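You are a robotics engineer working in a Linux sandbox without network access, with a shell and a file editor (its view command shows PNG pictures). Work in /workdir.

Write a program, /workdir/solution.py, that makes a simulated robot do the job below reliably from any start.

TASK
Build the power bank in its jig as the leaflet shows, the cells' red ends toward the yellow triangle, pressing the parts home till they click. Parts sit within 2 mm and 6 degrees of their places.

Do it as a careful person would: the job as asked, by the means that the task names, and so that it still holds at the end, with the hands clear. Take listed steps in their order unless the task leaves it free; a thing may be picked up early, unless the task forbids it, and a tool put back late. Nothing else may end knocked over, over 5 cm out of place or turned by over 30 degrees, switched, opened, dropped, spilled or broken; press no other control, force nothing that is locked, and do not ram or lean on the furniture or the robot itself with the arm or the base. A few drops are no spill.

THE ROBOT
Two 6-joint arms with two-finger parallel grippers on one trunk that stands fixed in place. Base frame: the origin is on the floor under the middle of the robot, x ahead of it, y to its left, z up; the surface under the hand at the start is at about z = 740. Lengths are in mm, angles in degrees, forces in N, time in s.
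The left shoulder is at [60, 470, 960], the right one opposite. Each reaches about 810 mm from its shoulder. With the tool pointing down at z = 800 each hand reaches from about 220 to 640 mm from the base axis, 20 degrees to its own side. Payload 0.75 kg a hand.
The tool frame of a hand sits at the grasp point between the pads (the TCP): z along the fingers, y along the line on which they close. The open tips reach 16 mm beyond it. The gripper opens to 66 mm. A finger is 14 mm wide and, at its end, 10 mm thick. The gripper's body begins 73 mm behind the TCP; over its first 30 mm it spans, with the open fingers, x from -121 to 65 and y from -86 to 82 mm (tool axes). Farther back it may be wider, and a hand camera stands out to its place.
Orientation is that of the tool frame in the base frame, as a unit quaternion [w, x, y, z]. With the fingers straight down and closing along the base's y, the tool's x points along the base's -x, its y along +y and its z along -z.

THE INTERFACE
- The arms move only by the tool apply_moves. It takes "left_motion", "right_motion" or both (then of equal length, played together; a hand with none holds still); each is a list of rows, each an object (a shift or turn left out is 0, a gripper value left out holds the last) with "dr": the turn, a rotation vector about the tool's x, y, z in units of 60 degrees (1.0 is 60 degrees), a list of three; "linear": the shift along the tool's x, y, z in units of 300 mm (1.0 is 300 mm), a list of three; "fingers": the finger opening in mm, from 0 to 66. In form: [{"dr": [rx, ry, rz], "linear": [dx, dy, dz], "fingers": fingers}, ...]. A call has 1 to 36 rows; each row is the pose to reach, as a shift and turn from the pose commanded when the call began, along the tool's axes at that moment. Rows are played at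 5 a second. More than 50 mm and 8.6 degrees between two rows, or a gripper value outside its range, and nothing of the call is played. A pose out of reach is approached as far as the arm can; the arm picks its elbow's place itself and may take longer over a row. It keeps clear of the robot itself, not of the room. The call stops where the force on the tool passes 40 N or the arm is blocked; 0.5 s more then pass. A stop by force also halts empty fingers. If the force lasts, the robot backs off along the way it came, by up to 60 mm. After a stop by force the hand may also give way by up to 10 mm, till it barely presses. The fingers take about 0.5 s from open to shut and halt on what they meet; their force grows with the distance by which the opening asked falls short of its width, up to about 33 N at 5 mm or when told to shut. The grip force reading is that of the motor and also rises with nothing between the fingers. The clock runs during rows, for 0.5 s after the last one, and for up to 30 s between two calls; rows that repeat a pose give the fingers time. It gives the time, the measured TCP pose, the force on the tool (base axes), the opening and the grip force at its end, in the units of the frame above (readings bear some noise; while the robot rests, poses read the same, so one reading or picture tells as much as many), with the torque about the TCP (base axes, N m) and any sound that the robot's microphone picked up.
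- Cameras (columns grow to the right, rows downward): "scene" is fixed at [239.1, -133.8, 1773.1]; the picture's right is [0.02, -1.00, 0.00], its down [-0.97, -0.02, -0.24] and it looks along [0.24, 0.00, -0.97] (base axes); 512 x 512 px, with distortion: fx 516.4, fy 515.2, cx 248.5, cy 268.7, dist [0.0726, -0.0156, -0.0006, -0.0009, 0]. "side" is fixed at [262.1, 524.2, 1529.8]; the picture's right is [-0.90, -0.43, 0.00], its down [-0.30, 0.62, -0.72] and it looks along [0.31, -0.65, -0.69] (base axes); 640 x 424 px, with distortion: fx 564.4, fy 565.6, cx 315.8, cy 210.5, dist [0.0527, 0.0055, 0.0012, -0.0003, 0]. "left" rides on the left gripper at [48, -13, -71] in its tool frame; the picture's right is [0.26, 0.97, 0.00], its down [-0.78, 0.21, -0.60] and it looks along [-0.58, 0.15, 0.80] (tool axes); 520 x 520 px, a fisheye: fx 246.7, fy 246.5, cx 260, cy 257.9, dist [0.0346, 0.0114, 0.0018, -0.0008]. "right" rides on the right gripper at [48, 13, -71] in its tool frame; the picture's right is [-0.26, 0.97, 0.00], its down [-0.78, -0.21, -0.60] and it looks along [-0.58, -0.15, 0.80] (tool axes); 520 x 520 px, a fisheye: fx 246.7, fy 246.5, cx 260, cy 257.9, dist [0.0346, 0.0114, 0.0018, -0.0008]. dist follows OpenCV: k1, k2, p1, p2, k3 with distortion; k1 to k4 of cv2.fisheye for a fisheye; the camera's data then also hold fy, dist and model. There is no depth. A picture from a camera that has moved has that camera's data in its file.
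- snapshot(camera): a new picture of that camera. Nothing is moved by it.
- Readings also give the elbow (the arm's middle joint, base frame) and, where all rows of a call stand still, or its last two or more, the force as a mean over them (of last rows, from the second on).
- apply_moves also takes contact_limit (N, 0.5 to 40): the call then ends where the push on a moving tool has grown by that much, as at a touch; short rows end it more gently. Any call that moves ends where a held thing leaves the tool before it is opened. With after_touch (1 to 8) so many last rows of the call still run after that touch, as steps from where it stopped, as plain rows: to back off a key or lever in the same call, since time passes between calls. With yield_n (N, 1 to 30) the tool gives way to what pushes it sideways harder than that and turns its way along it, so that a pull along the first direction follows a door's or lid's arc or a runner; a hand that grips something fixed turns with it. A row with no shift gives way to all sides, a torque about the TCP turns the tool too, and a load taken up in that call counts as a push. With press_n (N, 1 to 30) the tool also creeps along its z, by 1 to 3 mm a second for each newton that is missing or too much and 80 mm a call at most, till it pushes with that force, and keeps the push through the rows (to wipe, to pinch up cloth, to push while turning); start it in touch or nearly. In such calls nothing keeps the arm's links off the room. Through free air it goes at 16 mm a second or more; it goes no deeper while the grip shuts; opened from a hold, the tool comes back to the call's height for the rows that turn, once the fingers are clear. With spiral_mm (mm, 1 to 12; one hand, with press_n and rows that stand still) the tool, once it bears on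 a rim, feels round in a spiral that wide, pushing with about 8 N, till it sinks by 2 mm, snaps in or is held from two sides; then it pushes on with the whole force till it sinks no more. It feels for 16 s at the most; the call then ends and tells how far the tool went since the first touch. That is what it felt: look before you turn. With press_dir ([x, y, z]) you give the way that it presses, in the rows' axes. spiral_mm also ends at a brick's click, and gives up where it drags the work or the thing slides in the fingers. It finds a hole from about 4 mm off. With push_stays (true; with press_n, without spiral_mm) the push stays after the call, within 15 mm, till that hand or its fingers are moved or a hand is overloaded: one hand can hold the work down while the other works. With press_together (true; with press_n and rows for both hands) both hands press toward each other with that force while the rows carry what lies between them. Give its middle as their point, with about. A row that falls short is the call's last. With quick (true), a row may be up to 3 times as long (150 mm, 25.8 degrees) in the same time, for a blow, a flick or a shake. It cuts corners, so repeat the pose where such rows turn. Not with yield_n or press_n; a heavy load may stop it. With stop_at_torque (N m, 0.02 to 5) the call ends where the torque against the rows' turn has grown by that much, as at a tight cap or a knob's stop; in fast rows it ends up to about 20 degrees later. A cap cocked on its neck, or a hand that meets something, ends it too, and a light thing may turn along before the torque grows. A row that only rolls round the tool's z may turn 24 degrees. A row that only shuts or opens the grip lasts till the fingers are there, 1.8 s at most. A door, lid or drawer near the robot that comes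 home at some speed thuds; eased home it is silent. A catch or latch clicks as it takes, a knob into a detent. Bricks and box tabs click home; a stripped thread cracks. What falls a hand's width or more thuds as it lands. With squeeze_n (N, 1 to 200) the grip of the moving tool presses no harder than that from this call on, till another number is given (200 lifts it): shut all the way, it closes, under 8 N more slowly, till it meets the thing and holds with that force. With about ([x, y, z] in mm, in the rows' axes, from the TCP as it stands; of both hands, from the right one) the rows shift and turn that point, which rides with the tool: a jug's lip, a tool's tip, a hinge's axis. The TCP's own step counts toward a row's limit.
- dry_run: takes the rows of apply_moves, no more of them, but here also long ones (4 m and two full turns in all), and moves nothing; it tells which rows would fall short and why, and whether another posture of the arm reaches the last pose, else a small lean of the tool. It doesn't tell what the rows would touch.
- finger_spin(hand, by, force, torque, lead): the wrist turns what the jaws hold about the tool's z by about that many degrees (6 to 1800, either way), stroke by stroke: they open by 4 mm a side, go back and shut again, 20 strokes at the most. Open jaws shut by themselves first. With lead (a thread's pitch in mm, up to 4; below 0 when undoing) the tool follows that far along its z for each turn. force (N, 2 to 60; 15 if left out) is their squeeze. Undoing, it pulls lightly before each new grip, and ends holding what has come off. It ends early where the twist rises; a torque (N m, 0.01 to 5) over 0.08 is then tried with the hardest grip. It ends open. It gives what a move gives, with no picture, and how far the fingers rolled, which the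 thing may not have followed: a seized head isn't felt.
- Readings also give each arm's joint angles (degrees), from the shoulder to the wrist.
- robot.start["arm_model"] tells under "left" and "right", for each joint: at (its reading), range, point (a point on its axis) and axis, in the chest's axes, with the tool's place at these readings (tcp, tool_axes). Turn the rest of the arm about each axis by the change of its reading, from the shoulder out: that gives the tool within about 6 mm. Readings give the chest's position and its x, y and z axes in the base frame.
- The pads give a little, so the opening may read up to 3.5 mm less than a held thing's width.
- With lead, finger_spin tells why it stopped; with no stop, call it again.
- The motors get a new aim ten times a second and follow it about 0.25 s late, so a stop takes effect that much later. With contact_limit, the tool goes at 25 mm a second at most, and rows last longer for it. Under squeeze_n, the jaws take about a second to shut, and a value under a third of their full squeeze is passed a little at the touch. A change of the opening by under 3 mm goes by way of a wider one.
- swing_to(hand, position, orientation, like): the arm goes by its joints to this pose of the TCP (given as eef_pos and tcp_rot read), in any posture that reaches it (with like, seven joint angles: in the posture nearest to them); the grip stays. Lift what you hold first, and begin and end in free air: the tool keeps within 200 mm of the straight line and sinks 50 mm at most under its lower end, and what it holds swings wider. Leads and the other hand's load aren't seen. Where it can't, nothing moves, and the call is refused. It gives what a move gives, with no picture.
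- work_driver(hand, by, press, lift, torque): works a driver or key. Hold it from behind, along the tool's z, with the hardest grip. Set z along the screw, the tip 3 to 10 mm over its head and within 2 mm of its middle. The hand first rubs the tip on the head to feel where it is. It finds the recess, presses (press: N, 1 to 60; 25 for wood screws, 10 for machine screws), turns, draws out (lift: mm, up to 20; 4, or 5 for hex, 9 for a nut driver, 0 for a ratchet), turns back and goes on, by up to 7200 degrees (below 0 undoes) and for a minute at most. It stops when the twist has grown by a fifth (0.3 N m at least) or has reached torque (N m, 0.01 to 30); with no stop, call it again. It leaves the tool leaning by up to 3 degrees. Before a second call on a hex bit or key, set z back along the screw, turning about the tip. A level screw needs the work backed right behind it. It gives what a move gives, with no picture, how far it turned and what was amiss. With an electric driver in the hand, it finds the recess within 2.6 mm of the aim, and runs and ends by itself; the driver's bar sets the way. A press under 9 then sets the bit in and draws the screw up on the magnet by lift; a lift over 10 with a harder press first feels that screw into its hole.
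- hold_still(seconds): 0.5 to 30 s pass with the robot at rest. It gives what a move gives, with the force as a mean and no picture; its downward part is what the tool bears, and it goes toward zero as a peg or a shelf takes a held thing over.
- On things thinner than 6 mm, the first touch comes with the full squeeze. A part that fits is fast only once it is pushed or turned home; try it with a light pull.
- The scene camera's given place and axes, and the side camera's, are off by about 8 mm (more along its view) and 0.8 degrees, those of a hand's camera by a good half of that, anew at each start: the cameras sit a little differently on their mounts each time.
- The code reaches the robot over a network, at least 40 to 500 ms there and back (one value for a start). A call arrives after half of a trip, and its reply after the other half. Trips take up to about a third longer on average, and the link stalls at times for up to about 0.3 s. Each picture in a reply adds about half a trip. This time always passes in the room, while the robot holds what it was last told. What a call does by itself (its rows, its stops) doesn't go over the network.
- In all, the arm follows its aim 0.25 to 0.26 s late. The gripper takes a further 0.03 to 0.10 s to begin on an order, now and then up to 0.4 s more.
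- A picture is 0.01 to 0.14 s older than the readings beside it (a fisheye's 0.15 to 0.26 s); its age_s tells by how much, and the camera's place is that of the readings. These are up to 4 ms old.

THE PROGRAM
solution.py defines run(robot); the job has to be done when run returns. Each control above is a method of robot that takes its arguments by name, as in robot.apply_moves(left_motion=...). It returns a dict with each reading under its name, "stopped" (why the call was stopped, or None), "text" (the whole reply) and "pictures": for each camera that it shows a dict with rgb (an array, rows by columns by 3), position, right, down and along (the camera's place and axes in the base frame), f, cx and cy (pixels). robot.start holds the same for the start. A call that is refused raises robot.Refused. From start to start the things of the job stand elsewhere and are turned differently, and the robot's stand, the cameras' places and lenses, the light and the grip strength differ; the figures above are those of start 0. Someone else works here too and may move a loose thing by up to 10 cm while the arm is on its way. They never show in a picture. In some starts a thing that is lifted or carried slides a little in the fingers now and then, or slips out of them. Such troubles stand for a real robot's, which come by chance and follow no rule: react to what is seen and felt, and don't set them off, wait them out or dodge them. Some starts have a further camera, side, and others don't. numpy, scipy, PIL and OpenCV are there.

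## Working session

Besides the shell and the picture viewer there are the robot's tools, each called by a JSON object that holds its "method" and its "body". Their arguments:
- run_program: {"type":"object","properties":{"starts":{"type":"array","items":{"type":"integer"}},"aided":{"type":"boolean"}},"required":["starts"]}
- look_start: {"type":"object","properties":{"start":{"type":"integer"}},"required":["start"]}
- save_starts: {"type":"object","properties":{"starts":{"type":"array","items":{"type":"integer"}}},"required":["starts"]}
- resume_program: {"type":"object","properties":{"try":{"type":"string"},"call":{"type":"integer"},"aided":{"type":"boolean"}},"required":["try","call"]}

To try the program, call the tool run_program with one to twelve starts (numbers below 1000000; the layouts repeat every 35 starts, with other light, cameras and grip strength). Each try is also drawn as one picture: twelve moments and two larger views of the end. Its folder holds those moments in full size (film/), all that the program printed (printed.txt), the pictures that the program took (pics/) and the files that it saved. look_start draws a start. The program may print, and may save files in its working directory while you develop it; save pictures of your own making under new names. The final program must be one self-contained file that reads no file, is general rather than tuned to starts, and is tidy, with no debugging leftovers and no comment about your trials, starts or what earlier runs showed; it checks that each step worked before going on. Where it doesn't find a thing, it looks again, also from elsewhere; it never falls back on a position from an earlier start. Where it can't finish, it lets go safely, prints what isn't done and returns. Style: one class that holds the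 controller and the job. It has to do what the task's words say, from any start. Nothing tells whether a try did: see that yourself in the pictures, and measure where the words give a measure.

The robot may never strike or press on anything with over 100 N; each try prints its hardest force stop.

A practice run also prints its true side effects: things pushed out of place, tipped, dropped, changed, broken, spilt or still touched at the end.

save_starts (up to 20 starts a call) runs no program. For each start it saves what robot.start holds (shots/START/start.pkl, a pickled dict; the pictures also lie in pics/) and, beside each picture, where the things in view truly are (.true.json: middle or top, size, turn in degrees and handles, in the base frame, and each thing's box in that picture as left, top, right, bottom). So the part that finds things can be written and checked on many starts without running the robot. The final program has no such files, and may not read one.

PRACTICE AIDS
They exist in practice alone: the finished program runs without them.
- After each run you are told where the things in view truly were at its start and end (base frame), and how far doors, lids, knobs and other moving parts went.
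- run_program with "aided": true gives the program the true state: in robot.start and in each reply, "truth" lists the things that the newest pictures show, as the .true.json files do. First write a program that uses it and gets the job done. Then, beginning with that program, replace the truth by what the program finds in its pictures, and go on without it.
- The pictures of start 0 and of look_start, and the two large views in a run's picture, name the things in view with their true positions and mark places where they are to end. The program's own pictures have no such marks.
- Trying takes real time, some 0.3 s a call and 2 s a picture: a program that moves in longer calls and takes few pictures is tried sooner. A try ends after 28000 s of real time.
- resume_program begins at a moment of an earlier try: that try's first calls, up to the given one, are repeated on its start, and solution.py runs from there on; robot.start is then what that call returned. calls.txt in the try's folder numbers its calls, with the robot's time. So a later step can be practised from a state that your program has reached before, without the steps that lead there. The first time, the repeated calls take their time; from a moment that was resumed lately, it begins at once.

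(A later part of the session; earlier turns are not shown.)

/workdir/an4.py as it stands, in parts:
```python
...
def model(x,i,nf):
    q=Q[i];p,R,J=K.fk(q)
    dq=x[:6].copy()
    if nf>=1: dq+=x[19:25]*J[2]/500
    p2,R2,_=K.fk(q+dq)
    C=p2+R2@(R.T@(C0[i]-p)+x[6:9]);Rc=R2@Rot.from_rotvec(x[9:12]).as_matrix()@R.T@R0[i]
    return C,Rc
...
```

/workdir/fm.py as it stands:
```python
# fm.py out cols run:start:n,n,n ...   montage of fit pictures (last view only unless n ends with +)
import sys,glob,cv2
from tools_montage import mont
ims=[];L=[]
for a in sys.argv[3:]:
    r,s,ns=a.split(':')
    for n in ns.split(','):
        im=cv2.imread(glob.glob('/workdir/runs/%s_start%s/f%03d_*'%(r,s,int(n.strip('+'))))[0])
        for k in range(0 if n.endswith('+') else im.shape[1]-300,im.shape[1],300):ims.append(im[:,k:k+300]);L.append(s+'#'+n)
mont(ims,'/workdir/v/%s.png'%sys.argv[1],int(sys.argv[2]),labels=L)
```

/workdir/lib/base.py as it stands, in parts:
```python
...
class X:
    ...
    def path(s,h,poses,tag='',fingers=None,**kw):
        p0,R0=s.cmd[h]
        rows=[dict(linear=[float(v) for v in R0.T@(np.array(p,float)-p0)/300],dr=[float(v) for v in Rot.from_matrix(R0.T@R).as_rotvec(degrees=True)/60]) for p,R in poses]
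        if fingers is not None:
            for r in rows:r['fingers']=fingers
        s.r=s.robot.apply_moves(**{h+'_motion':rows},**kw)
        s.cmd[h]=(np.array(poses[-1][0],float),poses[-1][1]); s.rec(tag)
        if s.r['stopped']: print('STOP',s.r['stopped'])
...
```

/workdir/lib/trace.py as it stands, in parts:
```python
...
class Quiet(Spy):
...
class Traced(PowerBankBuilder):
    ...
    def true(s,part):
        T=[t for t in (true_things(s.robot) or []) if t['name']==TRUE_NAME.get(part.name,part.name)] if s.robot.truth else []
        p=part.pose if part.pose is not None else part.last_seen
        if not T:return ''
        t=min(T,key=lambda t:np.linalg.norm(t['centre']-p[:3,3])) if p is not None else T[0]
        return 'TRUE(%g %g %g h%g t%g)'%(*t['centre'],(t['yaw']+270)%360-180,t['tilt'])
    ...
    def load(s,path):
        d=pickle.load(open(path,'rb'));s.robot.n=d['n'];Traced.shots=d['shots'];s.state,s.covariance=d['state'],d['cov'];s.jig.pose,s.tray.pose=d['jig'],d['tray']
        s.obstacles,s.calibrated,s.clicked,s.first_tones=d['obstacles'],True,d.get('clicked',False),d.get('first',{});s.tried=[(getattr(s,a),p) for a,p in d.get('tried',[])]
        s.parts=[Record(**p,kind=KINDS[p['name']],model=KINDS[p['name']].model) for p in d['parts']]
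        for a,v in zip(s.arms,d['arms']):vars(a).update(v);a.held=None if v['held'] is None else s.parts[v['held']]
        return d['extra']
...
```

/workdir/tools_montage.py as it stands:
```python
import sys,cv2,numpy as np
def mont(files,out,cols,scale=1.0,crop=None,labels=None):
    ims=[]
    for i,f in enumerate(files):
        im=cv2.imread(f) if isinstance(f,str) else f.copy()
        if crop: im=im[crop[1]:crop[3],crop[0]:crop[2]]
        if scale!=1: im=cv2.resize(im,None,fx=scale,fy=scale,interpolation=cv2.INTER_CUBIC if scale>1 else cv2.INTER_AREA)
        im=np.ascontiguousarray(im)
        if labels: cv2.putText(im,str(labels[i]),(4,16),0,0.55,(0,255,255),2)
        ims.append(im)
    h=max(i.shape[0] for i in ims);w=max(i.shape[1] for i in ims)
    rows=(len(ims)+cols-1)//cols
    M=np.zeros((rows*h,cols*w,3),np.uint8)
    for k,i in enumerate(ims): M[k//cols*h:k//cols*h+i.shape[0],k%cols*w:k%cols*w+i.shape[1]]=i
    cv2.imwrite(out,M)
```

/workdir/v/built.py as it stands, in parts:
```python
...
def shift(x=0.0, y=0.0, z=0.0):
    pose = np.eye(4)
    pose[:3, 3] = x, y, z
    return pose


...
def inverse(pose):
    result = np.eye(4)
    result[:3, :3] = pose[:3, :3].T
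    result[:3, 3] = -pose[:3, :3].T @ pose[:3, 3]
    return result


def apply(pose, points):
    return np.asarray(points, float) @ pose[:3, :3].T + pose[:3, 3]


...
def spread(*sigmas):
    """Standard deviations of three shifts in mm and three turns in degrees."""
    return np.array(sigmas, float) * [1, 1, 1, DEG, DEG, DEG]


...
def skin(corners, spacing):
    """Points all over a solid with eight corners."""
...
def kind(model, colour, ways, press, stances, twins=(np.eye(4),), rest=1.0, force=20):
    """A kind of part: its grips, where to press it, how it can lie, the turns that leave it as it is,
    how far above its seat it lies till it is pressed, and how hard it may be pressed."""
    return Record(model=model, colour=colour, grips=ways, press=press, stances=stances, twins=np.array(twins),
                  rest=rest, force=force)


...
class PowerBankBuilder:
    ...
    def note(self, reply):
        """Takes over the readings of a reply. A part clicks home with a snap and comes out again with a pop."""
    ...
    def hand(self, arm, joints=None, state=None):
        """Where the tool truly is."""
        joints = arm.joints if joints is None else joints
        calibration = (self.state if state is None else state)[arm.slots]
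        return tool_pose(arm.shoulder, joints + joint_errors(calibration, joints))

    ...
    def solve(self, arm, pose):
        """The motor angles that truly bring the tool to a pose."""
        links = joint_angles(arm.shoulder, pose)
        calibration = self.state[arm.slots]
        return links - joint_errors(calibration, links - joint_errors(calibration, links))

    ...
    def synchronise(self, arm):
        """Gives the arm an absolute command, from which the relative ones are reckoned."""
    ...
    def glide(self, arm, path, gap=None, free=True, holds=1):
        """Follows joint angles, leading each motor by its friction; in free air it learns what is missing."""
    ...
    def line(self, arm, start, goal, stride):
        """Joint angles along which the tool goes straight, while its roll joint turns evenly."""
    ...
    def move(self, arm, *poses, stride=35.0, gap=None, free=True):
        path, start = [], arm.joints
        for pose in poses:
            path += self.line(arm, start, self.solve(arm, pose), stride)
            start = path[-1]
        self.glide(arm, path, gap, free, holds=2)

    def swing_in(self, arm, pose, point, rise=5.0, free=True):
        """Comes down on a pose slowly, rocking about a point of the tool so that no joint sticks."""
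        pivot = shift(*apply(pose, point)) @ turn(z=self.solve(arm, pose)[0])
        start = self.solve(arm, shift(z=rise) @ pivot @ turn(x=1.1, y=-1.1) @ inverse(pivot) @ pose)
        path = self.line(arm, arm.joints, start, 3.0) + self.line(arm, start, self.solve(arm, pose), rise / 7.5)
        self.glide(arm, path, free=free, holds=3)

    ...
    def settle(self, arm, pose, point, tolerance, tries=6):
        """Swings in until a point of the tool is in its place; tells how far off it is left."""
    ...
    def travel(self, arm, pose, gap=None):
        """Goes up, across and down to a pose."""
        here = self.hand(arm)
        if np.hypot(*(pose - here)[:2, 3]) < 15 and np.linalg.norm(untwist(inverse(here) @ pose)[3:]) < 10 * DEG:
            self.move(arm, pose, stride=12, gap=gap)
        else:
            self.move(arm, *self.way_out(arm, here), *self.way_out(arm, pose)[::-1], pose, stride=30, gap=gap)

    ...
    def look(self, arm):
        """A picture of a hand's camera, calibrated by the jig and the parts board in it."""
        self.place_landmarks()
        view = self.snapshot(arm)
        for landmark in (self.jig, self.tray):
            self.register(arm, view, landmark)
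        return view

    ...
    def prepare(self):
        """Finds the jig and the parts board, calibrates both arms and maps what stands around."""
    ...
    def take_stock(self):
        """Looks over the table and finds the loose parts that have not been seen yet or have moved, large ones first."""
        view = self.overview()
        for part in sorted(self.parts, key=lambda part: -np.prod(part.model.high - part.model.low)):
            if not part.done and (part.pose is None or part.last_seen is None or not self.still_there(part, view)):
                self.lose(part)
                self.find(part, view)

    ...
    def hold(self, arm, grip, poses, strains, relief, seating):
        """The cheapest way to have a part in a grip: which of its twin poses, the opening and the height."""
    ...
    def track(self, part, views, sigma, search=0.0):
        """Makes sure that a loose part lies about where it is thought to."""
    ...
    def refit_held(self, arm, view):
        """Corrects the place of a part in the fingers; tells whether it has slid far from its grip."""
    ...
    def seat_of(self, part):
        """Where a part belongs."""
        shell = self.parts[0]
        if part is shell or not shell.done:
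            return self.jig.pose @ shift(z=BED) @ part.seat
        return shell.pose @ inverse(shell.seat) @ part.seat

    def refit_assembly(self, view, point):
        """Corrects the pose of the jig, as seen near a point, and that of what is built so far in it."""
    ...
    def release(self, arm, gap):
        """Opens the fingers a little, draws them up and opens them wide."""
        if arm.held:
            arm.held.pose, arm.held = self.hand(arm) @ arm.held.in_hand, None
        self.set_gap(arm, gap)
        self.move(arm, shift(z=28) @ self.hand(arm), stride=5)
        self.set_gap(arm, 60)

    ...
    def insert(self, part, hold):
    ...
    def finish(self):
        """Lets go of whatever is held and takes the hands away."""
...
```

```bash
cd /workdir; for s in 2 23 25 31; do echo "== $s"; a=$(grep 'STEP 10' runs/025_start$s/log.txt | awk '{print $1}'); b=$(grep 'STEP 11' runs/025_start$s/log.txt | awk '{print $1}'); ./lg 025 $s $a $b | grep -v -E 'refit|STEP|DONE (port|torch)' | cut -c1-150; done
```

```text
== 2
 485 1295 plan upper shell right w47.8 g1.0 take 0.4 lean 8 gap 63.8 leave 0.8 lean 8 rise 0.0 SEAT 0.1s
 492 1312 settle 3 [-0.21 -0.18 -0.52]
 495 1316 held 0.94 540 gap 47.9 [-0.21 0.12 -0.13 -0.02 -0.07 -0.01] (328.1 -137.6 782.3 h-0.3) TRUE(328 -136 782 h0) #99
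 497 1320 held 0.85 513 gap 47.9 [-0. -0. 0.02 0.17 0.17 -0.01] (366.8 43.3 805.8 h-0.5) TRUE(364 46 806 h0) #100
 499 1323 held 0.87 503 gap 47.9 [0. 0.01 0.02 0.1 -0.08 -0.03] (366.9 48.1 796.8 h-0.5) TRUE(364 51 797 h0 t1) #101
 504 1340 settle 5 [-0.14 -0.28 0.4]
 506 1346 release (366.7 47.9 777.8 h-0.7) seat (367.4 47.1 776.1 h-0.6) gap 47.9 [-3.8 -5.3 5.1]
 515 1370 settle 4 [-0.28 0.41 0.14]
 [517] snap
 517 1374 push right 4 [-1.83 0.45 0.75] [-5. -7.8 5.6]
 518 1376 DONE upper shell TRUE(365 50 777 h0)
 518 1376 plan window right w17 g0.0 take 0.0 lean 0 gap 33 leave 0.0 lean 1 rise 0.0 SEAT 0.2s
== 23
 822 2231 plan upper shell right w47.8 g4.0 take 1.8 lean 16 gap 63.8 leave 3.6 lean 16 rise 0.2 SEAT 0.4s
 831 2258 settle 2 [-0.08 0.6 0.21]
 834 2262 held 0.80 440 gap 47.3 [-0.24 0.03 0.45 0.31 -0.16 0.07] (372.7 -136.5 781.0 h0.2) TRUE(377 -138 781 h0) #177
 836 2266 held 0.72 433 gap 47.3 [0.07 0. 0. -0.04 0.03 0.03] (408.4 49.7 805.5 h0.7) TRUE(413 48 805 h0 t1) #178
 838 2268 held 0.71 432 gap 47.3 [0.01 -0.03 -0.03 -0.09 -0.06 -0.01] (410.4 53.7 796.8 h0.4) TRUE(416 52 797 h0 t1) #179
 840 2276 settle 2 [-0.02 -0.25 -0.76]
 841 2281 release (409.7 52.3 778.3 h0.5) seat (409.6 51.5 776.3 h0.4) gap 47.3 [4.3 9.6 4.8]
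 851 2310 settle 2 [-0.15 0.06 0.71]
 [853] snap
 853 2314 push left 4 [-0.67 0.51 0.45] [6.3 -7.2 10.6]
 854 2316 DONE upper shell TRUE(415 50 777 h0)
 854 2316 plan window right w17 g0.0 take 0.4 lean 8 gap 33 leave 1.0 lean 8 rise 0.0 SEAT 0.2s
== 25
 786 2187 plan upper shell left w47.8 g0.0 take 0.0 lean 0 gap 63.8 leave 0.0 lean 0 rise 0.0 SEAT 0.1s
 792 2201 settle 2 [-0.48 -0.73 0.32]
 795 2206 held 0.93 410 gap 47.4 [-0.08 -0.05 -0.06 0.95 -0.19 -0.] (326.7 15.7 775.7 h0.2) TRUE(327 14 776 h0 t1) #164
 797 2210 held 0.89 400 gap 47.4 [-0.04 0. -0.02 0.38 0.05 -0.] (366.5 200.3 808.6 h0.3) TRUE(367 199 809 h0) #165
 799 2212 held 0.88 399 gap 47.4 [0.01 0. -0.03 0.14 0.02 -0.01] (365.0 201.5 796.5 h0.3) TRUE(366 200 797 h0 t1) #166
 802 2224 settle 3 [-0.07 0.11 0.4]
 804 2229 RECOVER the upper shell does not go in
 [805] pop
 806 2231 plan upper shell left w47.8 g0.0 take - leave 4.0 lean 0 rise 0.0 SEAT 0.1s
 808 2233 held 0.89 392 gap 47.4 [0.06 0.06 -0.91 -0.5 0.04 -0.03] (363.8 202.8 803.5 h0.3) TRUE(364 201 804 h0 t1) #167
 810 2236 held 0.89 383 gap 47.4 [0.02 -0.01 -0.02 -0.24 -0. 0.02] (365.1 200.3 795.7 h0.3) TRUE(366 199 796 h0 t1) #168
 814 2250 settle 4 [-0.16 -0.22 -0.07]
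 815 2255 release (364.2 202.4 778.3 h0.4) seat (363.9 202.1 776.5 h0.5) gap 47.4 [1. -1.6 6.9]
 822 2273 settle 2 [-0.19 0.42 0.46]
 824 2277 push left 4 [-0.07 -0.11 1.27] [1.4 -0.7 6.3]
 [825] snap, snap
 825 2279 push left 8 [-0.2 0.12 0.39] [3.6 -2.6 11.6]
 826 2282 DONE upper shell TRUE(365 200 777 h0)
 826 2282 plan window right w25 g0.0 take 0.4 lean 8 gap 41 leave 0.4 lean 8 rise 0.0 (array([330., -32., 746.]), 90, 'up1.0') 1.0s
== 31
 616 1610 plan upper shell left w47.8 g1.0 take 4.0 lean 24 gap 63.8 leave 8.5 lean 24 rise 1.3 SEAT 0.5s
 625 1634 settle 3 [0.51 -0.78 0.35]
 628 1638 held 0.74 565 gap 47.5 [-0.43 0.19 0.11 0.24 -0.38 -0.61] (323.3 -88.9 776.4 h1.0) TRUE(330 -91 777 h1) #124
 630 1642 held 0.68 537 gap 47.5 [0. -0.01 0.01 0.01 0.08 -0.08] (355.9 104.3 806.5 h0.1) TRUE(364 102 807 h0 t1) #125
 632 1645 held 0.71 551 gap 47.5 [0.03 0. -0.06 0.07 -0.03 -0.01] (356.2 105.2 793.6 h0.6) TRUE(365 103 794 h0) #126
 635 1656 settle 3 [0.51 0.05 -0.3]
 636 1661 RECOVER the upper shell does not go in
 [637] pop, pop
 638 1662 plan upper shell left w47.8 g1.0 take - leave 12.4 lean 24 rise 1.3 SEAT 0.5s
 640 1664 held 0.09 436 gap 47.5 [-0.21 -0.07 0.01 0.5 2.68 0.84] (356.5 103.0 804.5 h-0.2) TRUE(365 101 805 h-1 t3) #127
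 642 1670 held 0.72 541 gap 47.5 [-0.02 -0.02 -0.03 -0.06 -0.03 0.03] (356.5 101.9 793.2 h0.4) TRUE(364 100 794 h0) #128
 645 1681 settle 3 [-0.17 0.34 -0.52]
 646 1685 RECOVER the upper shell does not go in
 648 1687 plan upper shell left w47.8 g1.0 take - leave 16.2 lean 24 rise 1.3 SEAT 0.2s
 650 1688 held 0.68 547 gap 47.5 [-0.33 -0.03 -0.64 0.58 -0.25 -0.47] (355.5 102.2 804.1 h0.4) TRUE(364 100 804 h0 t1) #129
 652 1690 held 0.71 533 gap 47.5 [0. -0.01 -0.09 0.16 0.01 -0.08] (357.0 102.3 793.5 h0.3) TRUE(365 100 794 h0 t1) #130
 656 1704 settle 4 [0.06 -0.22 -0.26]
 [657] snap, snap
 657 1708 release (359.6 101.6 783.1 h0.2) seat (357.0 102.9 775.6 h0.3) gap 47.5 [-1.3 1.7 11.8]
 660 1713 DONE upper shell TRUE(367 101 782 h0 t3)
 660 1713 plan window right w17 g0.0 take 0.0 lean 0 gap 33 leave 0.0 lean 0 rise 0.0 (array([264., -48., 746.]), 0, 'up1.0') 0.5s
```

```bash
cd /workdir; ./lg 025 4 122 142 | cut -c1-150; echo; ./lg 025 21 155 176 | cut -c1-150; echo; a=$(grep 'STEP 7' runs/025_start4/log.txt | awk '{print $1}'); ./lg 025 4 $a 732 | grep -v -E 'settle|refit' | cut -c1-150 | tail -52
```

```text
 123 384 held 0.70 1062 gap 47.5 [-0.01 -0.02 -0.04 -0.07 0.07 -0.01] (470.5 44.2 791.3 h-0.6) TRUE(467 48 791 h0) #16
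 125 386 held 0.71 1065 gap 47.5 [0.02 -0.01 -0.09 0.02 0.1 -0.] (469.5 46.1 779.1 h-0.5) TRUE(466 50 779 h0) #17
 128 397 settle 3 [0.18 0.4 -0.79]
 129 400 RECOVER the lower shell does not go in
 131 402 plan lower shell left w47.8 g4.0 take - leave 12.6 lean 25 rise 0.0 SEAT 0.4s
 133 404 held 0.71 1061 gap 47.5 [-0.07 -0.01 0.03 0.03 0.55 0.06] (469.1 44.9 791.2 h-0.4) TRUE(465 48 791 h0) #18
 135 407 held 0.70 1061 gap 47.5 [-0. -0.02 -0.07 -0.01 0.09 -0.] (470.1 47.0 779.3 h-0.4) TRUE(466 50 779 h0 t1) #19
 141 428 settle 6 [0.31 0.25 -0.34]
 142 431 release (469.9 46.9 770.1 h-0.4) seat (469.3 47.1 767.2 h-0.3) gap 47.5 [-3.2 4.9 5.5]

 156 491 held 0.79 1389 gap 47.3 [-0. -0. -0.01 -0.01 -0. -0.] (366.5 100.0 778.8 h-0.2) TRUE(366 99 779 h0) #22
 162 512 settle 6 [0.01 0.05 -0.47]
 163 515 RECOVER the lower shell does not go in
 165 517 plan lower shell left w47.8 g0.0 take - leave 4.0 lean 0 rise 0.0 SEAT 0.3s
 167 519 held 0.29 1310 gap 47.4 [-0.67 -0.04 4.17 0.92 -8.83 -0.89] SLID (366.9 101.5 786.2 h0.8 up0.99) TRUE(366 100 786 h1 t9) #23
 167 519 plan lower shell left w47.8 g0.0 take - leave 4.1 lean 9 rise 0.0 SEAT 0.3s
 169 526 held 0.80 1375 gap 47.4 [0. -0.01 -0.01 0. 0.13 0.03] (365.3 99.8 787.3 h-0.3) TRUE(364 99 788 h0) #24
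 171 529 held 0.81 1375 gap 47.4 [-0.01 -0.01 0. -0.03 0. 0.] (366.8 100.1 777.7 h-0.3) TRUE(366 99 778 h0) #25
 174 540 settle 3 [-0.33 0.34 0.]
 175 544 release (365.6 101.6 767.9 h-0.2) seat (365.3 102.0 766.4 h-0.2) gap 47.4 [-0.7 1.1 5.8]

 487 1339 locate button at [400. 36.] 0.40 m7 (400.0 36.8 779.1 h-0.5) TRUE(440 0 745 h144 t90) #90 2.3s
 495 1367 push left 4 [-0.04 1.31 -1.71] [0.3 0.8 4.3]
 496 1369 push left 8 [-1.01 2.89 -6.62] [8. -9.1 9.5]
 497 1371 push left 12 [-1.17 3.6 -6.82] [-13.2 17.5 17.1]
 498 1373 push left 16 [-1.29 4.49 -7.01] [-6.9 9.9 20.2]
 499 1375 push left 20 [-1.24 5.34 -7.13] [-15. 18.6 23.8]
 505 1391 locate button at [400. 36.] 0.37 m8 (399.6 32.4 776.9 h-0.6) TRUE(440 0 745 h144 t90) #91 2.7s
 508 1402 overview scene
 514 1422 locate button at [442. -3.] 0.77 m41 (443.0 -2.6 743.9 h128.7 up-0.00) TRUE(440 0 745 h144 t90) #92 1.9s
 514 1422 plan button None 7.4s
 514 1422 turning 5.585288081371962 35.811050461838306
 538 1503 locate button at [443. -3.] 0.80 m35 (442.2 -2.7 743.9 h153.7 up-0.00) TRUE(439 0 744 h145 t90) #95 2.7s
 538 1503 plan button None 10.2s
 538 1503 turning 10.224064926476157 35.811470606725734
 561 1586 locate button at [442. -3.] 0.79 m36 (441.5 -2.7 744.3 h160.7 up-0.00) TRUE(439 0 745 h143 t90) #98 2.6s
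 561 1586 plan button None 8.6s
 561 1586 turning 14.262425838388344 35.81272468610271
 586 1672 locate button at [442. -3.] 0.80 m38 (443.1 -3.5 744.2 h163.8 up-0.00) TRUE(440 -1 745 h142 t90) #101 2.5s
 586 1672 plan button None 8.1s
 586 1672 turning 17.796855695434157 35.81366864310813
 609 1752 locate button at [443. -4.] 0.76 m37 (431.0 -18.5 744.3 h-30.0 up-0.00) TRUE(428 -16 745 h-42 t90) #104 3.1s
 609 1752 plan button None 9.3s
 609 1752 turning 3.5105886284247907 23.590155748776496
 624 1801 locate button at [431. -19.] 0.75 m40 (431.7 -18.6 744.3 h-58.9 up-0.00) TRUE(429 -16 745 h-44 t90) #107 2.2s
 624 1801 plan button None 9.8s
 624 1801 turning 4.314691802030849 23.590935702564195
 638 1846 locate button at [431. -18.] 0.88 m51 (434.1 -19.1 744.5 h-5.8 up-0.00) TRUE(431 -16 745 h-84 t90) #110 1.5s
 638 1846 plan button right w9 g1.0 take 4.3 lean 8 gap 25 leave 0.6 lean 8 rise 0.0 (array([400., -94., 750.]), -90, 'up0.0') 15.4s
 646 1877 held 0.50 25 gap 8.3 [-1.77 -0.19 2.57 -0.09 -12.65 0.25] SLID (433.1 -20.6 761.4 h-85.0 up-0.22) TRUE(430 -16 766 h-85 t90) #113
 646 1877 plan button right w9 g1.0 take - leave 3.1 lean 20 rise 0.0 (array([400., -94., 750.]), -90, 'up0.0') 16.7s
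 649 1904 held 0.69 28 gap 8.3 [0.1 -0.02 0.04 0. 0.17 0.] (399.8 -94.8 766.0 h92.9 up-0.01) TRUE(397 -93 770 h72 t103) #114
 651 1910 release (399.8 -94.1 747.5 h-106.5 up0.00) seat (399.1 35.4 776.2 h-0.6) gap 8.3 [-2.4 -3.3 4.6]
 655 1916 plan button right w9 g4.0 take 12.2 lean 34 gap 25 leave 22.7 lean 47 rise 0.0 (array([344., -34., 752.]), 0, 'up1.0') 17.0s
 666 1959 held 0.55 23 gap 8.1 [-0.57 0.02 3.89 -0.27 -1.43 1.52] SLID (398.9 -94.3 768.5 h-122.7 up0.02) TRUE(396 -93 774 h87 t91) #118
 666 1959 plan button right w9 g4.0 take - leave 20.8 lean 46 rise 0.0 (array([344., -34., 752.]), 0, 'up1.0') 9.0s
 670 1980 held 0.69 32 gap 8.1 [-0.05 -0.03 0.08 0. 0.94 0.02] (344.6 -34.0 767.6 h-0.1 up0.99) TRUE(335 -32 769 h119 t171) #119
 672 1985 release (344.1 -32.2 752.7 h0.1 up0.99) seat (399.1 35.4 776.2 h-0.6) gap 8.1 [-3. -4.8 5.4]
 681 2010 locate button at [344. -32.] 0.86 m46 (337.0 -32.6 752.8 h-0.5) TRUE(334 -30 752 h119 t180) #120 2.2s
 681 2010 plan button left w9 g0.0 take 0.2 lean 0 gap 25 leave 0.5 lean 0 rise 0.0 SEAT 0.2s
 693 2043 held 0.75 13 gap 7.7 [-0.21 0. -0.02 -0.02 -0.22 0.] (337.1 -30.8 770.3 h-90.5) TRUE(334 -28 771 h119 t179) #123
 696 2050 held 0.64 14 gap 7.7 [0.01 -0.04 0.07 0.02 -0.17 0.] (400.7 34.2 799.0 h29.1) TRUE(397 37 798 h-122 t179) #124
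 698 2053 held 0.54 16 gap 7.7 [0.11 -0.01 0.06 -0.01 -0.16 -0.] (398.2 34.7 785.7 h29.5) TRUE(395 37 786 h-122 t179) #125
 704 2074 release (401.1 32.9 779.9 h29.5) seat (399.2 34.6 776.8 h-0.6) gap 7.9 [16.9 -18.9 0.7]
 708 2081 locate button at [399. 35.] 0.65 m13 (408.1 29.7 774.5 h-28.3 up0.00) TRUE(404 33 777 h173 t119) #127 2.3s
 708 2081 RECOVER the button is not where it was
 715 2097 locate button at [408. 30.] 0.50 m16 (406.8 28.9 774.4 h-70.1 up0.00) TRUE(404 33 777 h173 t119) #128 3.2s
 718 2108 overview scene
 726 2131 locate button at [544. 22.] 0.63 m25 (560.4 48.0 764.1 h-83.0 up-0.00) TRUE(404 33 777 h173 t119) #129 2.0s
 726 2131 plan button None 7.3s
 726 2131 RECOVER the button lies where the hands cannot take it
 728 2144 RECOVER None
 732 2153 END cpu 379
```

```bash
cd /workdir; ./lg 025 4 455 487 | cut -c1-150; ./py fm.py b 5 025:4:86,87,88,89,90,91+,92+,119,120+,125,127,129+
```

```text
 458 1269 settle 3 [0.38 -0.41 1.29]
 [460] snap
 460 1273 push left 4 [0.43 -0.62 0.52] [4.4 -5.4 5.8]
 461 1276 DONE indicator TRUE(396 57 775 h-1)
 461 1276 STEP 7 button cpu 173 mem 218
 461 1276 plan button right w9 g0.0 take 0.4 lean 8 gap 25 leave 0.9 lean 8 rise 0.0 SEAT 0.2s
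 466 1291 refit button 0.96 37 [0.02 -0.92 -0.43 -0.02 0. 0.3] (567.0 -281.6 751.2 h121.6) TRUE(566 -277 752 h163) #84
 468 1293 refit button 0.94 55 [-0.1 0.11 -0.36 0. 0. 0.06] (566.9 -281.5 750.9 h121.7) TRUE(566 -277 752 h163) #85
 471 1304 settle 3 [0.05 0.35 0.78]
 474 1309 held 0.86 28 gap 8.0 [-0.45 -0.18 -0.09 0.12 -1.1 -0.02] (566.3 -282.6 772.9 h-88.4) TRUE(565 -277 775 h164 t1) #86
 477 1317 held 0.69 26 gap 8.0 [-0.01 -0.02 0.08 0.02 -0.51 -0.] (399.3 35.7 798.8 h59.4) TRUE(395 37 801 h-48 t1) #87
 479 1320 held 0.63 24 gap 8.0 [0.06 -0.03 0.06 0.04 -0.35 -0.01] (399.1 35.1 786.5 h59.4) TRUE(395 37 789 h-48 t1) #88
 482 1331 settle 3 [0.21 0.12 -0.51]
 483 1333 release (398.4 34.2 777.5 h59.5) seat (398.9 35.3 777.2 h-0.5) gap 8.0 [-1.8 -5.7 5.4]
 487 1339 refit button 0.41 38 [0.54 0.76 1.36 -0.14 0.15 -0.01] (399.6 36.2 780.1 h-0.5) TRUE(440 0 745 h144 t90) #89
 487 1339 locate button at [400. 36.] 0.40 m7 (400.0 36.8 779.1 h-0.5) TRUE(440 0 745 h144 t90) #90 2.3s
```

View /workdir/v/b.png

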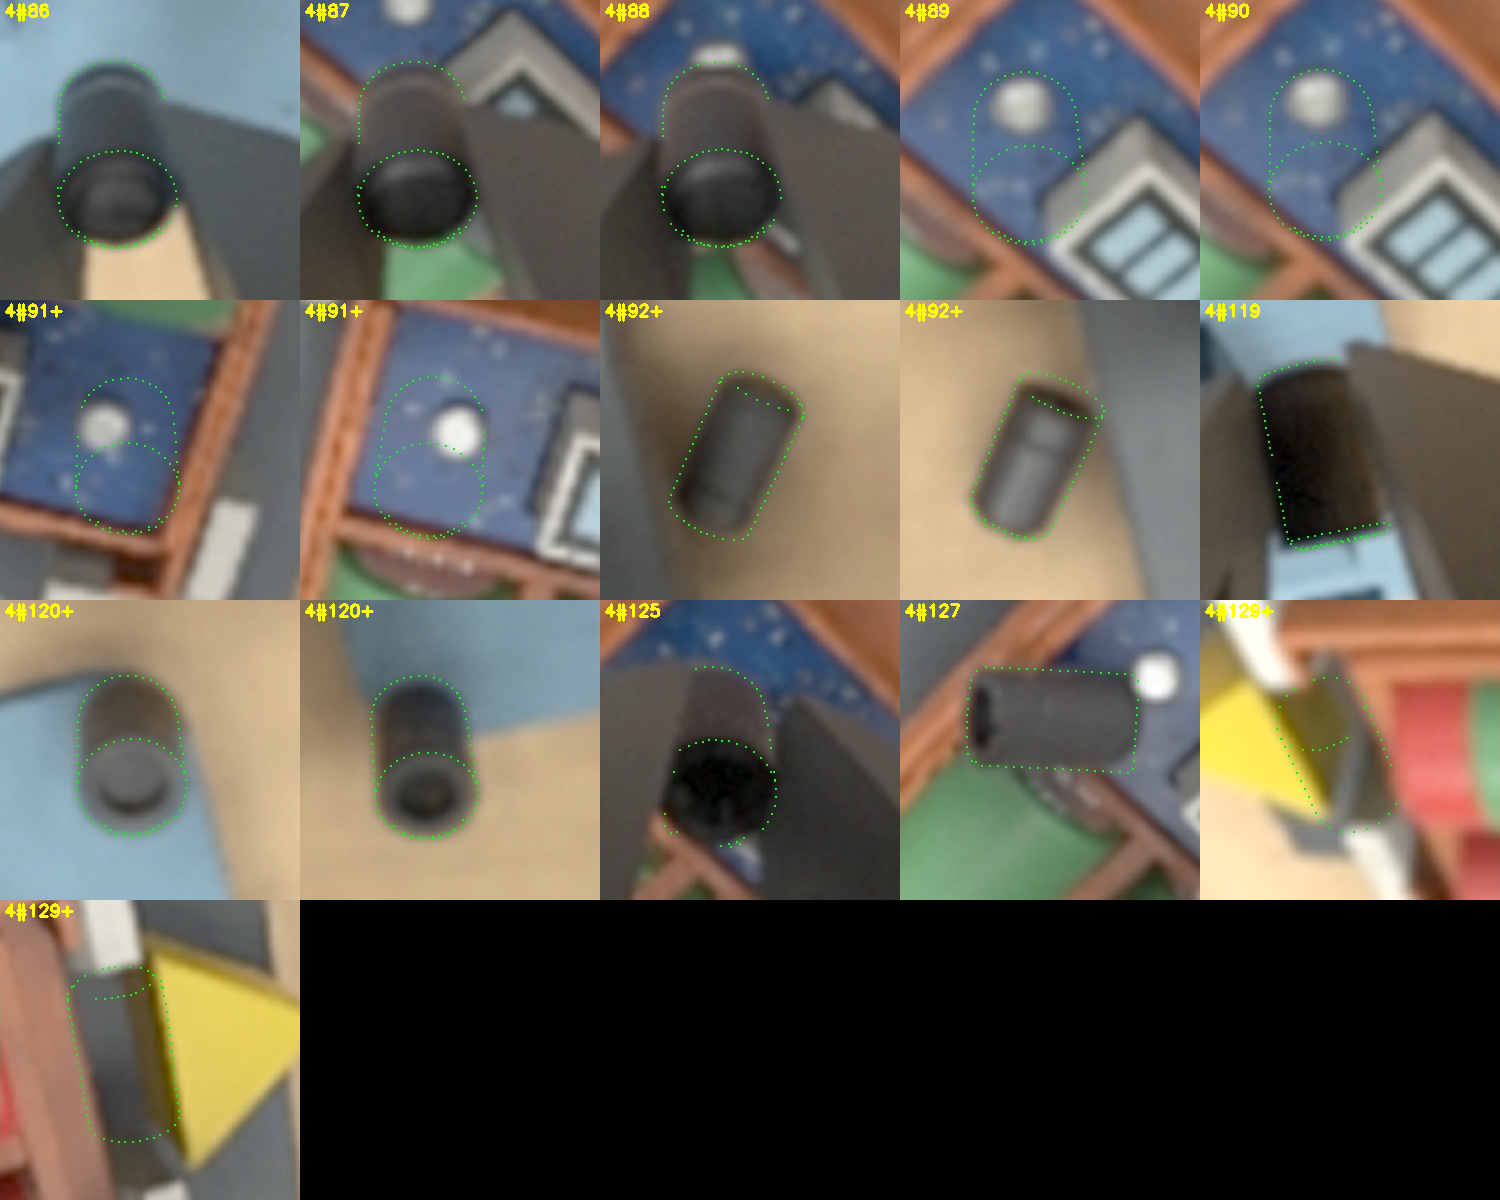

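```bash
cd /workdir; ./lg 025 5 585 690 | grep -v -E 'refit' | cut -c1-150 | head -40; echo; ./lg 025 21 690 795 | grep -v -E 'settle' | cut -c1-150 | head -40
```

```text
 589 1604 settle 2 [0.51 -0.73 -0.01]
 592 1609 held 0.89 84 gap 38.1 [-0.25 0.1 -0.14 -0.11 -1.13 0.08] (327.1 -38.4 772.1 h90.1) TRUE(322 -38 773 h90 t1) #132
 595 1615 held 0.72 85 gap 38.1 [0.26 0.02 -0.05 -0.04 -0.3 0.01] (285.0 201.0 797.5 h0.1) TRUE(281 200 799 h0 t1) #133
 597 1618 held 0.62 85 gap 38.1 [-0. 0.02 0.03 -0.03 -0.02 0.09] (283.5 202.6 787.8 h-0.2) TRUE(279 202 789 h-1 t2) #134
 600 1630 settle 3 [-0.42 -0.23 0.29]
 601 1634 RECOVER the port panel does not go in
 603 1636 plan port panel left w38.7 g3.0 take - leave 4.0 lean 1 rise 0.0 SEAT 1.0s
 605 1638 held 0.77 84 gap 38.1 [-0.34 0.08 -0.31 -0.06 0.25 0.02] (282.8 202.7 799.2 h-0.2) TRUE(279 203 801 h-1 t2) #135
 607 1641 held 0.67 84 gap 38.1 [0.04 0.03 -0.07 -0.02 0.08 -0.03] (283.3 201.9 788.5 h-0.3) TRUE(280 202 790 h-1 t2) #136
 608 1646 settle 1 [0.34 0.29 -0.21]
 609 1650 RECOVER the port panel does not go in
 611 1651 plan port panel left w38.7 g3.0 take - leave 7.9 lean 1 rise 0.0 SEAT 1.5s
 613 1654 held 0.76 84 gap 38.1 [-0.4 0.04 -0.43 -0.09 0.61 0.13] (283.1 201.8 799.7 h-0.2) TRUE(280 202 802 h0 t2) #137
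 615 1657 held 0.68 84 gap 38.1 [0.08 0.03 -0.15 -0.03 0.09 -0.04] (283.8 202.4 787.7 h-0.1) TRUE(280 202 790 h0 t1) #138
 616 1661 settle 1 [-0.21 -0.32 -0.25]
 617 1666 release (285.2 199.5 778.5 h-0.4) seat (283.6 201.7 771.7 h-0.2) gap 38.1 [-2.1 0.8 16.4]
 621 1673 locate port panel at [283. 201.] 0.49 m11 (282.1 198.4 772.0 h-1.7) TRUE(213 224 743 h-39 t90) #140 3.6s
 624 1685 overview scene
 630 1704 locate port panel at [283. 201.] 0.31 m5 (284.2 199.1 769.2 h2.2) TRUE(213 224 743 h-39 t90) #141 3.3s
 635 1716 locate port panel at [215. 226.] 0.90 m112 (217.1 224.0 741.0 h52.7 up-0.00) TRUE(213 224 743 h-39 t90) #142 2.7s
 635 1716 plan port panel None 1.8s
 635 1716 turning 21.035723541800607 52.42243341016291
 656 1751 settle 15 [-3.88 -13.44 59.45]
 656 1751 RECOVER the fingers do not get around the port panel
 663 1761 locate port panel at [217. 224.] 0.84 m105 (217.0 223.9 740.8 h47.3 up0.00) TRUE(213 224 743 h-39 t90) #145 3.0s
 663 1761 plan port panel None 2.2s
 663 1761 turning 22.820446240561417 52.42303207149922
 671 1789 settle 1 [0.16 0.02 -0.03]
 681 1812 locate port panel at [217. 224.] 0.83 m104 (216.6 230.4 740.5 h41.8 up0.00) TRUE(213 231 743 h-45 t90) #148 2.8s
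 681 1812 plan port panel None 2.0s
 681 1812 RECOVER the port panel lies where the hands cannot take it
 686 1826 overview scene
 686 1826 plan port panel None 2.0s
 686 1826 RECOVER the port panel lies where the hands cannot take it
 686 1826 plan port panel None 1.7s
 686 1826 RECOVER the port panel lies where the hands cannot take it
 687 1826 overview scene
 687 1826 plan port panel None 1.8s
 687 1826 RECOVER the port panel lies where the hands cannot take it
 687 1826 plan port panel None 2.0s

 693 1910 refit port panel 0.72 74 [-0.23 -0.1 -0.08 -0.06 0.01 -0.52] (246.5 44.8 749.2 h89.5) TRUE(246 43 749 h90) #129
 693 1910 plan port panel left w6 g0.0 take 0.0 lean 0 gap 22 leave 3.1 lean 0 rise 7.9 SEAT 0.1s
 698 1928 refit port panel 0.69 115 [-0.7 -0.38 -0.45 0. 0. 0.71] (245.8 44.4 748.8 h90.2) TRUE(246 43 749 h90) #130
 700 1930 refit port panel 0.59 263 [0.5 0.02 -0.5 0.02 0.01 -0.11] (246.3 44.5 748.3 h90.1) TRUE(246 43 749 h90) #131
 700 1930 locate port panel at [246. 44.] 0.59 m74 (246.5 44.5 747.9 h90.1) TRUE(246 43 749 h90) #132 3.2s
 705 1946 held 0.55 88 gap 5.3 [-0.89 -0.02 -0. 0.03 -0.39 -0.24] (247.5 44.7 771.0 h89.9) TRUE(247 43 772 h90) #133
 708 1953 held 0.49 67 gap 5.3 [-0.1 0.08 -0.01 -0.04 0.37 0.06] (280.7 101.1 800.1 h-0.6) TRUE(281 101 801 h0) #134
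 710 1957 held 0.59 84 gap 5.3 [-0.12 -0.04 0.11 0.06 0.39 -0.19] (280.2 101.6 788.1 h-0.2) TRUE(280 101 789 h0) #135
 715 1974 release (281.4 101.8 780.1 h-0.5) seat (279.6 102.9 771.6 h-0.1) gap 5.3 [-6.1 10.1 3.]
 719 1980 refit port panel 0.26 107 [0.35 0.5 -0.5 0.06 0.19 0.12] (279.5 102.8 772.4 h-0.3) TRUE(220 103 743 h41 t90) #136
 719 1980 locate port panel at [280. 103.] 0.35 m8 (278.3 105.5 771.6 h-0.8) TRUE(220 103 743 h41 t90) #137 2.7s
 719 1980 RECOVER the port panel is not where it was
 726 1999 locate port panel at [280. 103.] 0.30 m4 (279.2 104.2 771.5 h1.3) TRUE(220 103 743 h41 t90) #138 4.0s
 729 2012 overview scene
 735 2031 locate port panel at [217. 101.] 0.88 m90 (220.5 104.2 742.0 h-85.9 up-0.00) TRUE(220 103 743 h41 t90) #139 4.5s
 735 2031 plan port panel None 3.8s
 735 2031 turning 5.776922208329781 52.423389964918584
 738 2047 refit port panel 0.96 100 [-0.69 0.49 0.64 0. -0.02 -0.01] (219.8 104.7 742.6 h-139.3 up-0.00) TRUE(220 103 743 h41 t90) #140
 743 2059 refit port panel 0.97 194 [-0.14 -0.04 0.46 0.01 -0.03 0.06] (219.7 104.7 743.1 h-147.5 up-0.00) TRUE(220 103 743 h41 t90) #141
 764 2109 RECOVER the fingers do not get around the port panel
 769 2119 overview scene
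 775 2134 locate port panel at [220. 105.] 0.95 m137 (220.6 104.2 742.5 h-168.2 up-0.00) TRUE(220 103 743 h41 t90) #142 4.2s
 775 2134 plan port panel None 3.2s
 775 2134 turning 6.969178237359198 36.03477850450267
 779 2154 refit port panel 1.00 58 [-0.75 0.52 0.4 0. -0. 0.13] (219.9 104.8 742.9 h-168.2 up-0.00) TRUE(220 103 743 h41 t90) #143
 782 2161 refit port panel 0.73 185 [0.69 -0.64 -0.13 0.01 -0.02 0.1] (220.6 104.1 742.8 h-163.0 up-0.00) TRUE(220 103 743 h41 t90) #144
 793 2190 locate port panel at [221. 104.] 0.74 m74 (197.1 105.4 742.3 h62.4 up0.00) TRUE(197 104 743 h95 t90) #145 5.6s
 793 2190 plan port panel None 2.8s
 793 2190 RECOVER the port panel lies where the hands cannot take it
 794 2202 plan port panel None 3.1s
 794 2202 RECOVER the port panel lies where the hands cannot take it
```

```bash
cd /workdir
cat > lib/xp.py <<'EOF'
# helpers for resumed experiments
from lib.trace import *
import lib.trace as TR
def resumed(robot,path,cls=Traced):
    robot=Quiet(robot);robot.cap=1e9;b=cls(robot);b.keep=False;b.load('/workdir/runs/'+path);b.note(robot.start);return b
def spiral(b,arm,width,force,direction=None):
    tool=arm.command;d=(tool[:3,:3].T@(-UP)).tolist()
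    r=b.note(b.robot.apply_moves(**{arm.name+'_motion':[{}]*3},press_n=force,spiral_mm=width,press_dir=d));return r
EOF
cat > solution.py <<'EOF'
import sys; sys.path.insert(0,'/workdir')
from lib.xp import *
def run(robot):
    b=resumed(robot,'025_start4/ck_snap0125.pkl');arm=b.left;part=arm.held;touch=part.grip.touch
    b.move(arm,shift(z=10)@b.hand(arm),stride=5);b.synchronise(arm)
    goal=lambda h,dx=0,dy=0:shift(dx,dy,h)@b.seat_of(part)@inverse(part.in_hand)
    def relook():
        b.travel(arm,goal(12));v=b.look(arm);b.refit_held(arm,v);b.refit_assembly(v,b.seat_of(part)[:3,3])
    def err(h):return six(inverse(shift(z=h)@b.seat_of(part))@b.hand(arm)@part.in_hand)
    relook()
    for k in range(4):
        b.settle(arm,goal(14.6),touch,.45);print('air settled',err(14.6))
        for h in (12.5,10,8):
            b.move(arm,goal(h),stride=.8,free=False);print('   ',h,err(h))
    for k in range(3):
        b.settle(arm,goal(8.6),touch,.45);print('settled',err(8.6))
        for h in (6.5,4,1):
            b.move(arm,goal(h),stride=.8,free=False);print('   ',h,err(h),arm.force)
        b.move(arm,goal(10),stride=1.5,free=False);relook()
    for dx,dy in((2.5,0),(0,-2.5)):
        b.settle(arm,goal(8.6,dx,dy),touch,.45);print('settled',err(8.6));t=b.robot.clock
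        r=spiral(b,arm,4,6);print('spiral',round(b.robot.clock-t),[l for l in r['text'].split('\n') if not l.startswith(('left','right','chest','clock'))],err(0),b.true(part))
        b.move(arm,shift(z=14)@b.hand(arm),stride=1.5,free=False);print('  up',err(14));b.synchronise(arm);relook()
EOF
```

```text
(no output)
```

{"method": "resume_program", "body": {"try": "025_start4", "call": 125, "aided": true}}

```text
start 4: the program ran to its end; ended at 615 s after 79 calls; force stops 0; side effects: pb low is still touched; picture: runs/026_start4/film.png
truly, at the start (base frame, mm): lower shell middle [428.0, -57.0, 760.0], turned -90.0 degrees; upper shell middle [428.0, -137.0, 759.0], turned -90.0 degrees; lithium cell middle [513.0, -322.0, 752.0], turned -177.0 degrees; lithium cell middle [703.0, -230.0, 749.0], turned -165.0 degrees; lithium cell middle [582.0, -334.0, 752.0], turned 8.0 degrees; lithium cell middle [455.0, -321.0, 752.0], turned -14.0 degrees; charge board middle [580.0, -57.0, 755.0], turned -90.0 degrees; charge indicator middle [580.0, -115.0, 758.0], turned -90.0 degrees; power button middle [566.0, -277.0, 752.0], turned 73.0 degrees; indicator window middle [580.0, -205.0, 755.0], turned -90.0 degrees; port panel middle [380.0, -326.0, 749.0], turned -5.0 degrees; torch panel middle [642.0, -257.0, 746.0], turned 40.0 degrees; power bank jig middle [465.0, 50.0, 753.0], turned -90.0 degrees; power bank parts board middle [480.0, -165.0, 751.0], turned -90.0 degrees; replacement screen middle [405.0, -433.0, 754.0], turned -90.0 degrees; pressure plate middle [565.0, -433.0, 757.0], turned -90.0 degrees
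truly, at the end (base frame, mm): lower shell middle [462.0, 52.0, 777.0], turned -90.0 degrees; upper shell middle [428.0, -137.0, 759.0], turned -90.0 degrees; lithium cell middle [513.0, -322.0, 752.0], turned -177.0 degrees; lithium cell middle [703.0, -230.0, 749.0], turned -165.0 degrees; lithium cell middle [582.0, -334.0, 752.0], turned 8.0 degrees; lithium cell middle [455.0, -321.0, 752.0], turned -14.0 degrees; charge board middle [580.0, -57.0, 755.0], turned -90.0 degrees; charge indicator middle [580.0, -115.0, 758.0], turned -90.0 degrees; power button middle [566.0, -277.0, 752.0], turned 73.0 degrees; indicator window middle [580.0, -205.0, 755.0], turned -90.0 degrees; port panel middle [380.0, -326.0, 749.0], turned -5.0 degrees; torch panel middle [642.0, -257.0, 746.0], turned 40.0 degrees; power bank jig middle [464.0, 50.0, 753.0], turned -90.0 degrees; bed pad middle [405.0, -617.0, 755.0], turned -90.0 degrees; purple phone middle [405.0, -525.0, 757.0], turned -90.0 degrees; power bank parts board middle [480.0, -165.0, 751.0], turned -90.0 degrees
air settled [ 0.6  -0.46  0.46 -0.04 -0.16  0.09]
    12.5 [-0.01 -0.09  0.31  0.15  0.09  0.25]
    10 [-0.11  0.13  0.74  0.02 -0.03  0.34]
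    8 [ 0.11 -0.25  2.26 -0.21  0.09  0.29]
air settled [-0.21  0.64 -0.07 -0.09  0.09  0.32]
    12.5 [ 0.5  -1.37  0.56  0.    0.08 -0.13]
    10 [-0.12 -0.91 -0.03 -0.03  0.19 -0.02]
    8 [-0.42 -0.14 -0.06  0.19  0.41  0.03]
air settled [ 0.41  0.24  1.06 -0.02 -0.05 -0.02]
    12.5 [ 1.12 -0.66  1.45 -0.02  0.07 -0.02]
    10 [ 0.5  -0.9   0.97 -0.    0.08 -0.13]
    8 [ 0.19 -0.65  0.35  0.24  0.19 -0.2 ]
air settled [-0.31 -0.2   0.41  0.16 -0.25  0.25]
    12.5 [-0.72 -0.36  0.76  0.11 -0.05 -0.11]
    10 [ 0.21 -1.18  2.6  -0.24 -0.16 -0.07]
    8 [ 0.3  -0.37  1.6  -0.14 -0.05 -0.04]
settled [-0.42 -0.28  0.29 -0.12  0.08 -0.15]
    6.5 [ 0.1  -1.76  2.21 -0.39 -0.02  0.02] [-6.9  9.4  5.2]
    4 [ 0.51 -0.62  2.83 -0.55 -0.02  0.23] [-0.1 -1.7  4.1]
    1 [ 2.15 -1.46  4.93 -0.28 -0.26  0.05] [-9.4 15.6  7.3]
settled [ 0.47 -0.38  0.55 -0.05 -0.25 -0.2 ]
    6.5 [ 0.28  0.16  1.72 -0.01 -0.14  0.16] [-7.9 10.9  3.8]
    4 [ 0.18  0.33  1.13 -0.04 -0.02  0.28] [-3.1  2.8  4.2]
    1 [ 0.48  0.1   2.05  0.01 -0.02  0.05] [-2.2  3.9  5.8]
settled [-0.21  0.16  0.    0.12  0.06 -0.09]
    6.5 [ 0.72 -0.87  1.75 -0.24 -0.06 -0.05] [-0.1 -0.3  3.7]
    4 [-0.21  0.56  0.13 -0.03  0.19 -0.  ] [-2.   4.3  3.7]
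    1 [ 0.21 -0.3   1.47 -0.14  0.06 -0.02] [-8.7 14.3  4.2]
settled [ 3.13  0.04 -0.08 -0.1   0.06 -0.12]
spiral 18 ['the left tool went since the first touch: [-4.1, -0.1, -4.4]'] [ 0.27  1.24 -1.09 -0.96 -1.63  1.67] TRUE(464 50 767 h0 t0)
  up [ -1.82   2.91 -14.04  -1.34  -2.82   2.39]
settled [-0.24 -2.83  0.8  -0.08  0.01 -0.07]
spiral 18 ['the left tool went since the first touch: [0.2, -3.3, -3.7]'] [ 1.03 -4.22  3.33 -0.75 -0.26  2.48] TRUE(464 47 771 h3 t6)
  up [ 0.05 -1.71 -7.59 -1.06 -0.53  4.99]
```

```bash
cd /workdir
cat > solution.py <<'EOF'
import sys; sys.path.insert(0,'/workdir')
from lib.xp import *
import json
START=int(os.getcwd().split('start')[1]);rng=np.random.default_rng(START)
OUT=open('pecks.jsonl','w',buffering=1)
class X(Traced):
    keep=False
    def build_in(s,part):
        if part.name in('lower shell','torch panel','port panel','upper shell'):super().build_in(part)
        else:part.skip=True
    def run(s):
        s.prepare();s.take_stock()
        for part in s.parts:
            if part.name in('lower shell','torch panel','port panel','upper shell'):
                try:s.build_in(part);part.done=True
                except Mishap as e:s.log('FAIL',e);break
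        s.finish()
    def set_gap(s,arm,gap,**o):
        if o and START%2:o=dict(squeeze_n=30)
        super().set_gap(arm,gap,**o)
    def insert(s,part,hold):
        arm,touch=hold.arm,hold.grip.touch
        twin=inverse(s.seat_of(part))@hold.pose
        foot=apply(s.seat_of(part),skin(part.model.corners,2))
        rim={'lower shell':7.1,'upper shell':9.4}.get(part.name,9.7);low=max(hold.rise,part.kind.rest)
        goal=lambda h,o=(0,0):shift(z=h)@s.seat_of(part)@shift(*o)@twin@inverse(part.in_hand)
        err=lambda h:six(inverse(shift(z=h)@s.seat_of(part))@s.hand(arm)@part.in_hand@inverse(twin)).round(2).tolist()
        def relook():
            a=part.in_hand;v=s.look(arm);r=s.refit_held(arm,v);s.refit_assembly(v,s.seat_of(part)[:3,3]);return r,six(inverse(a)@part.in_hand).round(2).tolist()
        for h in(rim+15,rim+6):
            s.travel(arm,goal(h))
            if relook()[0]:return
        n=0 if getattr(part,'tested',0) else 16;part.tested=1
        for k in range(n+8):
            o=rng.uniform(-1.1,1.1,2)*(k<n and k%2);variant=k//2%2 if k<n else 0;h=max(rim-5,low-1)
            bottom=apply(part.in_hand@inverse(twin),(0,0,part.model.low[2]));t=s.robot.n;heard=[]
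            if variant==0:s.swing_in(arm,goal(h,o),bottom,rise=rim+6-h,free=False)
            else:
                path=s.line(arm,arm.joints,s.solve(arm,goal(rim+7,o)),3);path+=s.line(arm,path[-1],s.solve(arm,goal(h,o)),.8);s.glide(arm,path,free=False,holds=2)
            e=err(h);f=arm.force.round(1).tolist();heard.append(s.robot.last.get('heard'))
            if k>=n and e[2]<2.5:break
            s.move(arm,goal(rim+5),stride=1.5);heard.append(s.robot.last.get('heard'));up=err(rim+5)
            slid,d=relook()
            print(json.dumps(dict(part=part.name,start=START,arm=arm.name,w=hold.grip.width,lean=round(float(np.arccos(-goal(0)[2,2].clip(-1,1))/DEG)),k=k,v=variant,o=o.round(2).tolist(),h=h,e=e,f=f,heard=heard,up=up,d=d,slid=bool(slid),n=t)),file=OUT)
            if slid:return
        if not s.clicked:s.move(arm,goal(low-.8),stride=.8,free=False)
        s.release(arm,hold.gap)
        if not s.clicked:
            view=s.look(arm);s.refit_assembly(view,s.seat_of(part)[:3,3]);part.pose=shift(z=part.kind.rest)@s.seat_of(part);s.track(part,[view],spread(1,1,1.5,1,1,2))
def run(robot):
    Quiet.cap=2100;go(robot,X)
EOF
```

```text
(no output)
```

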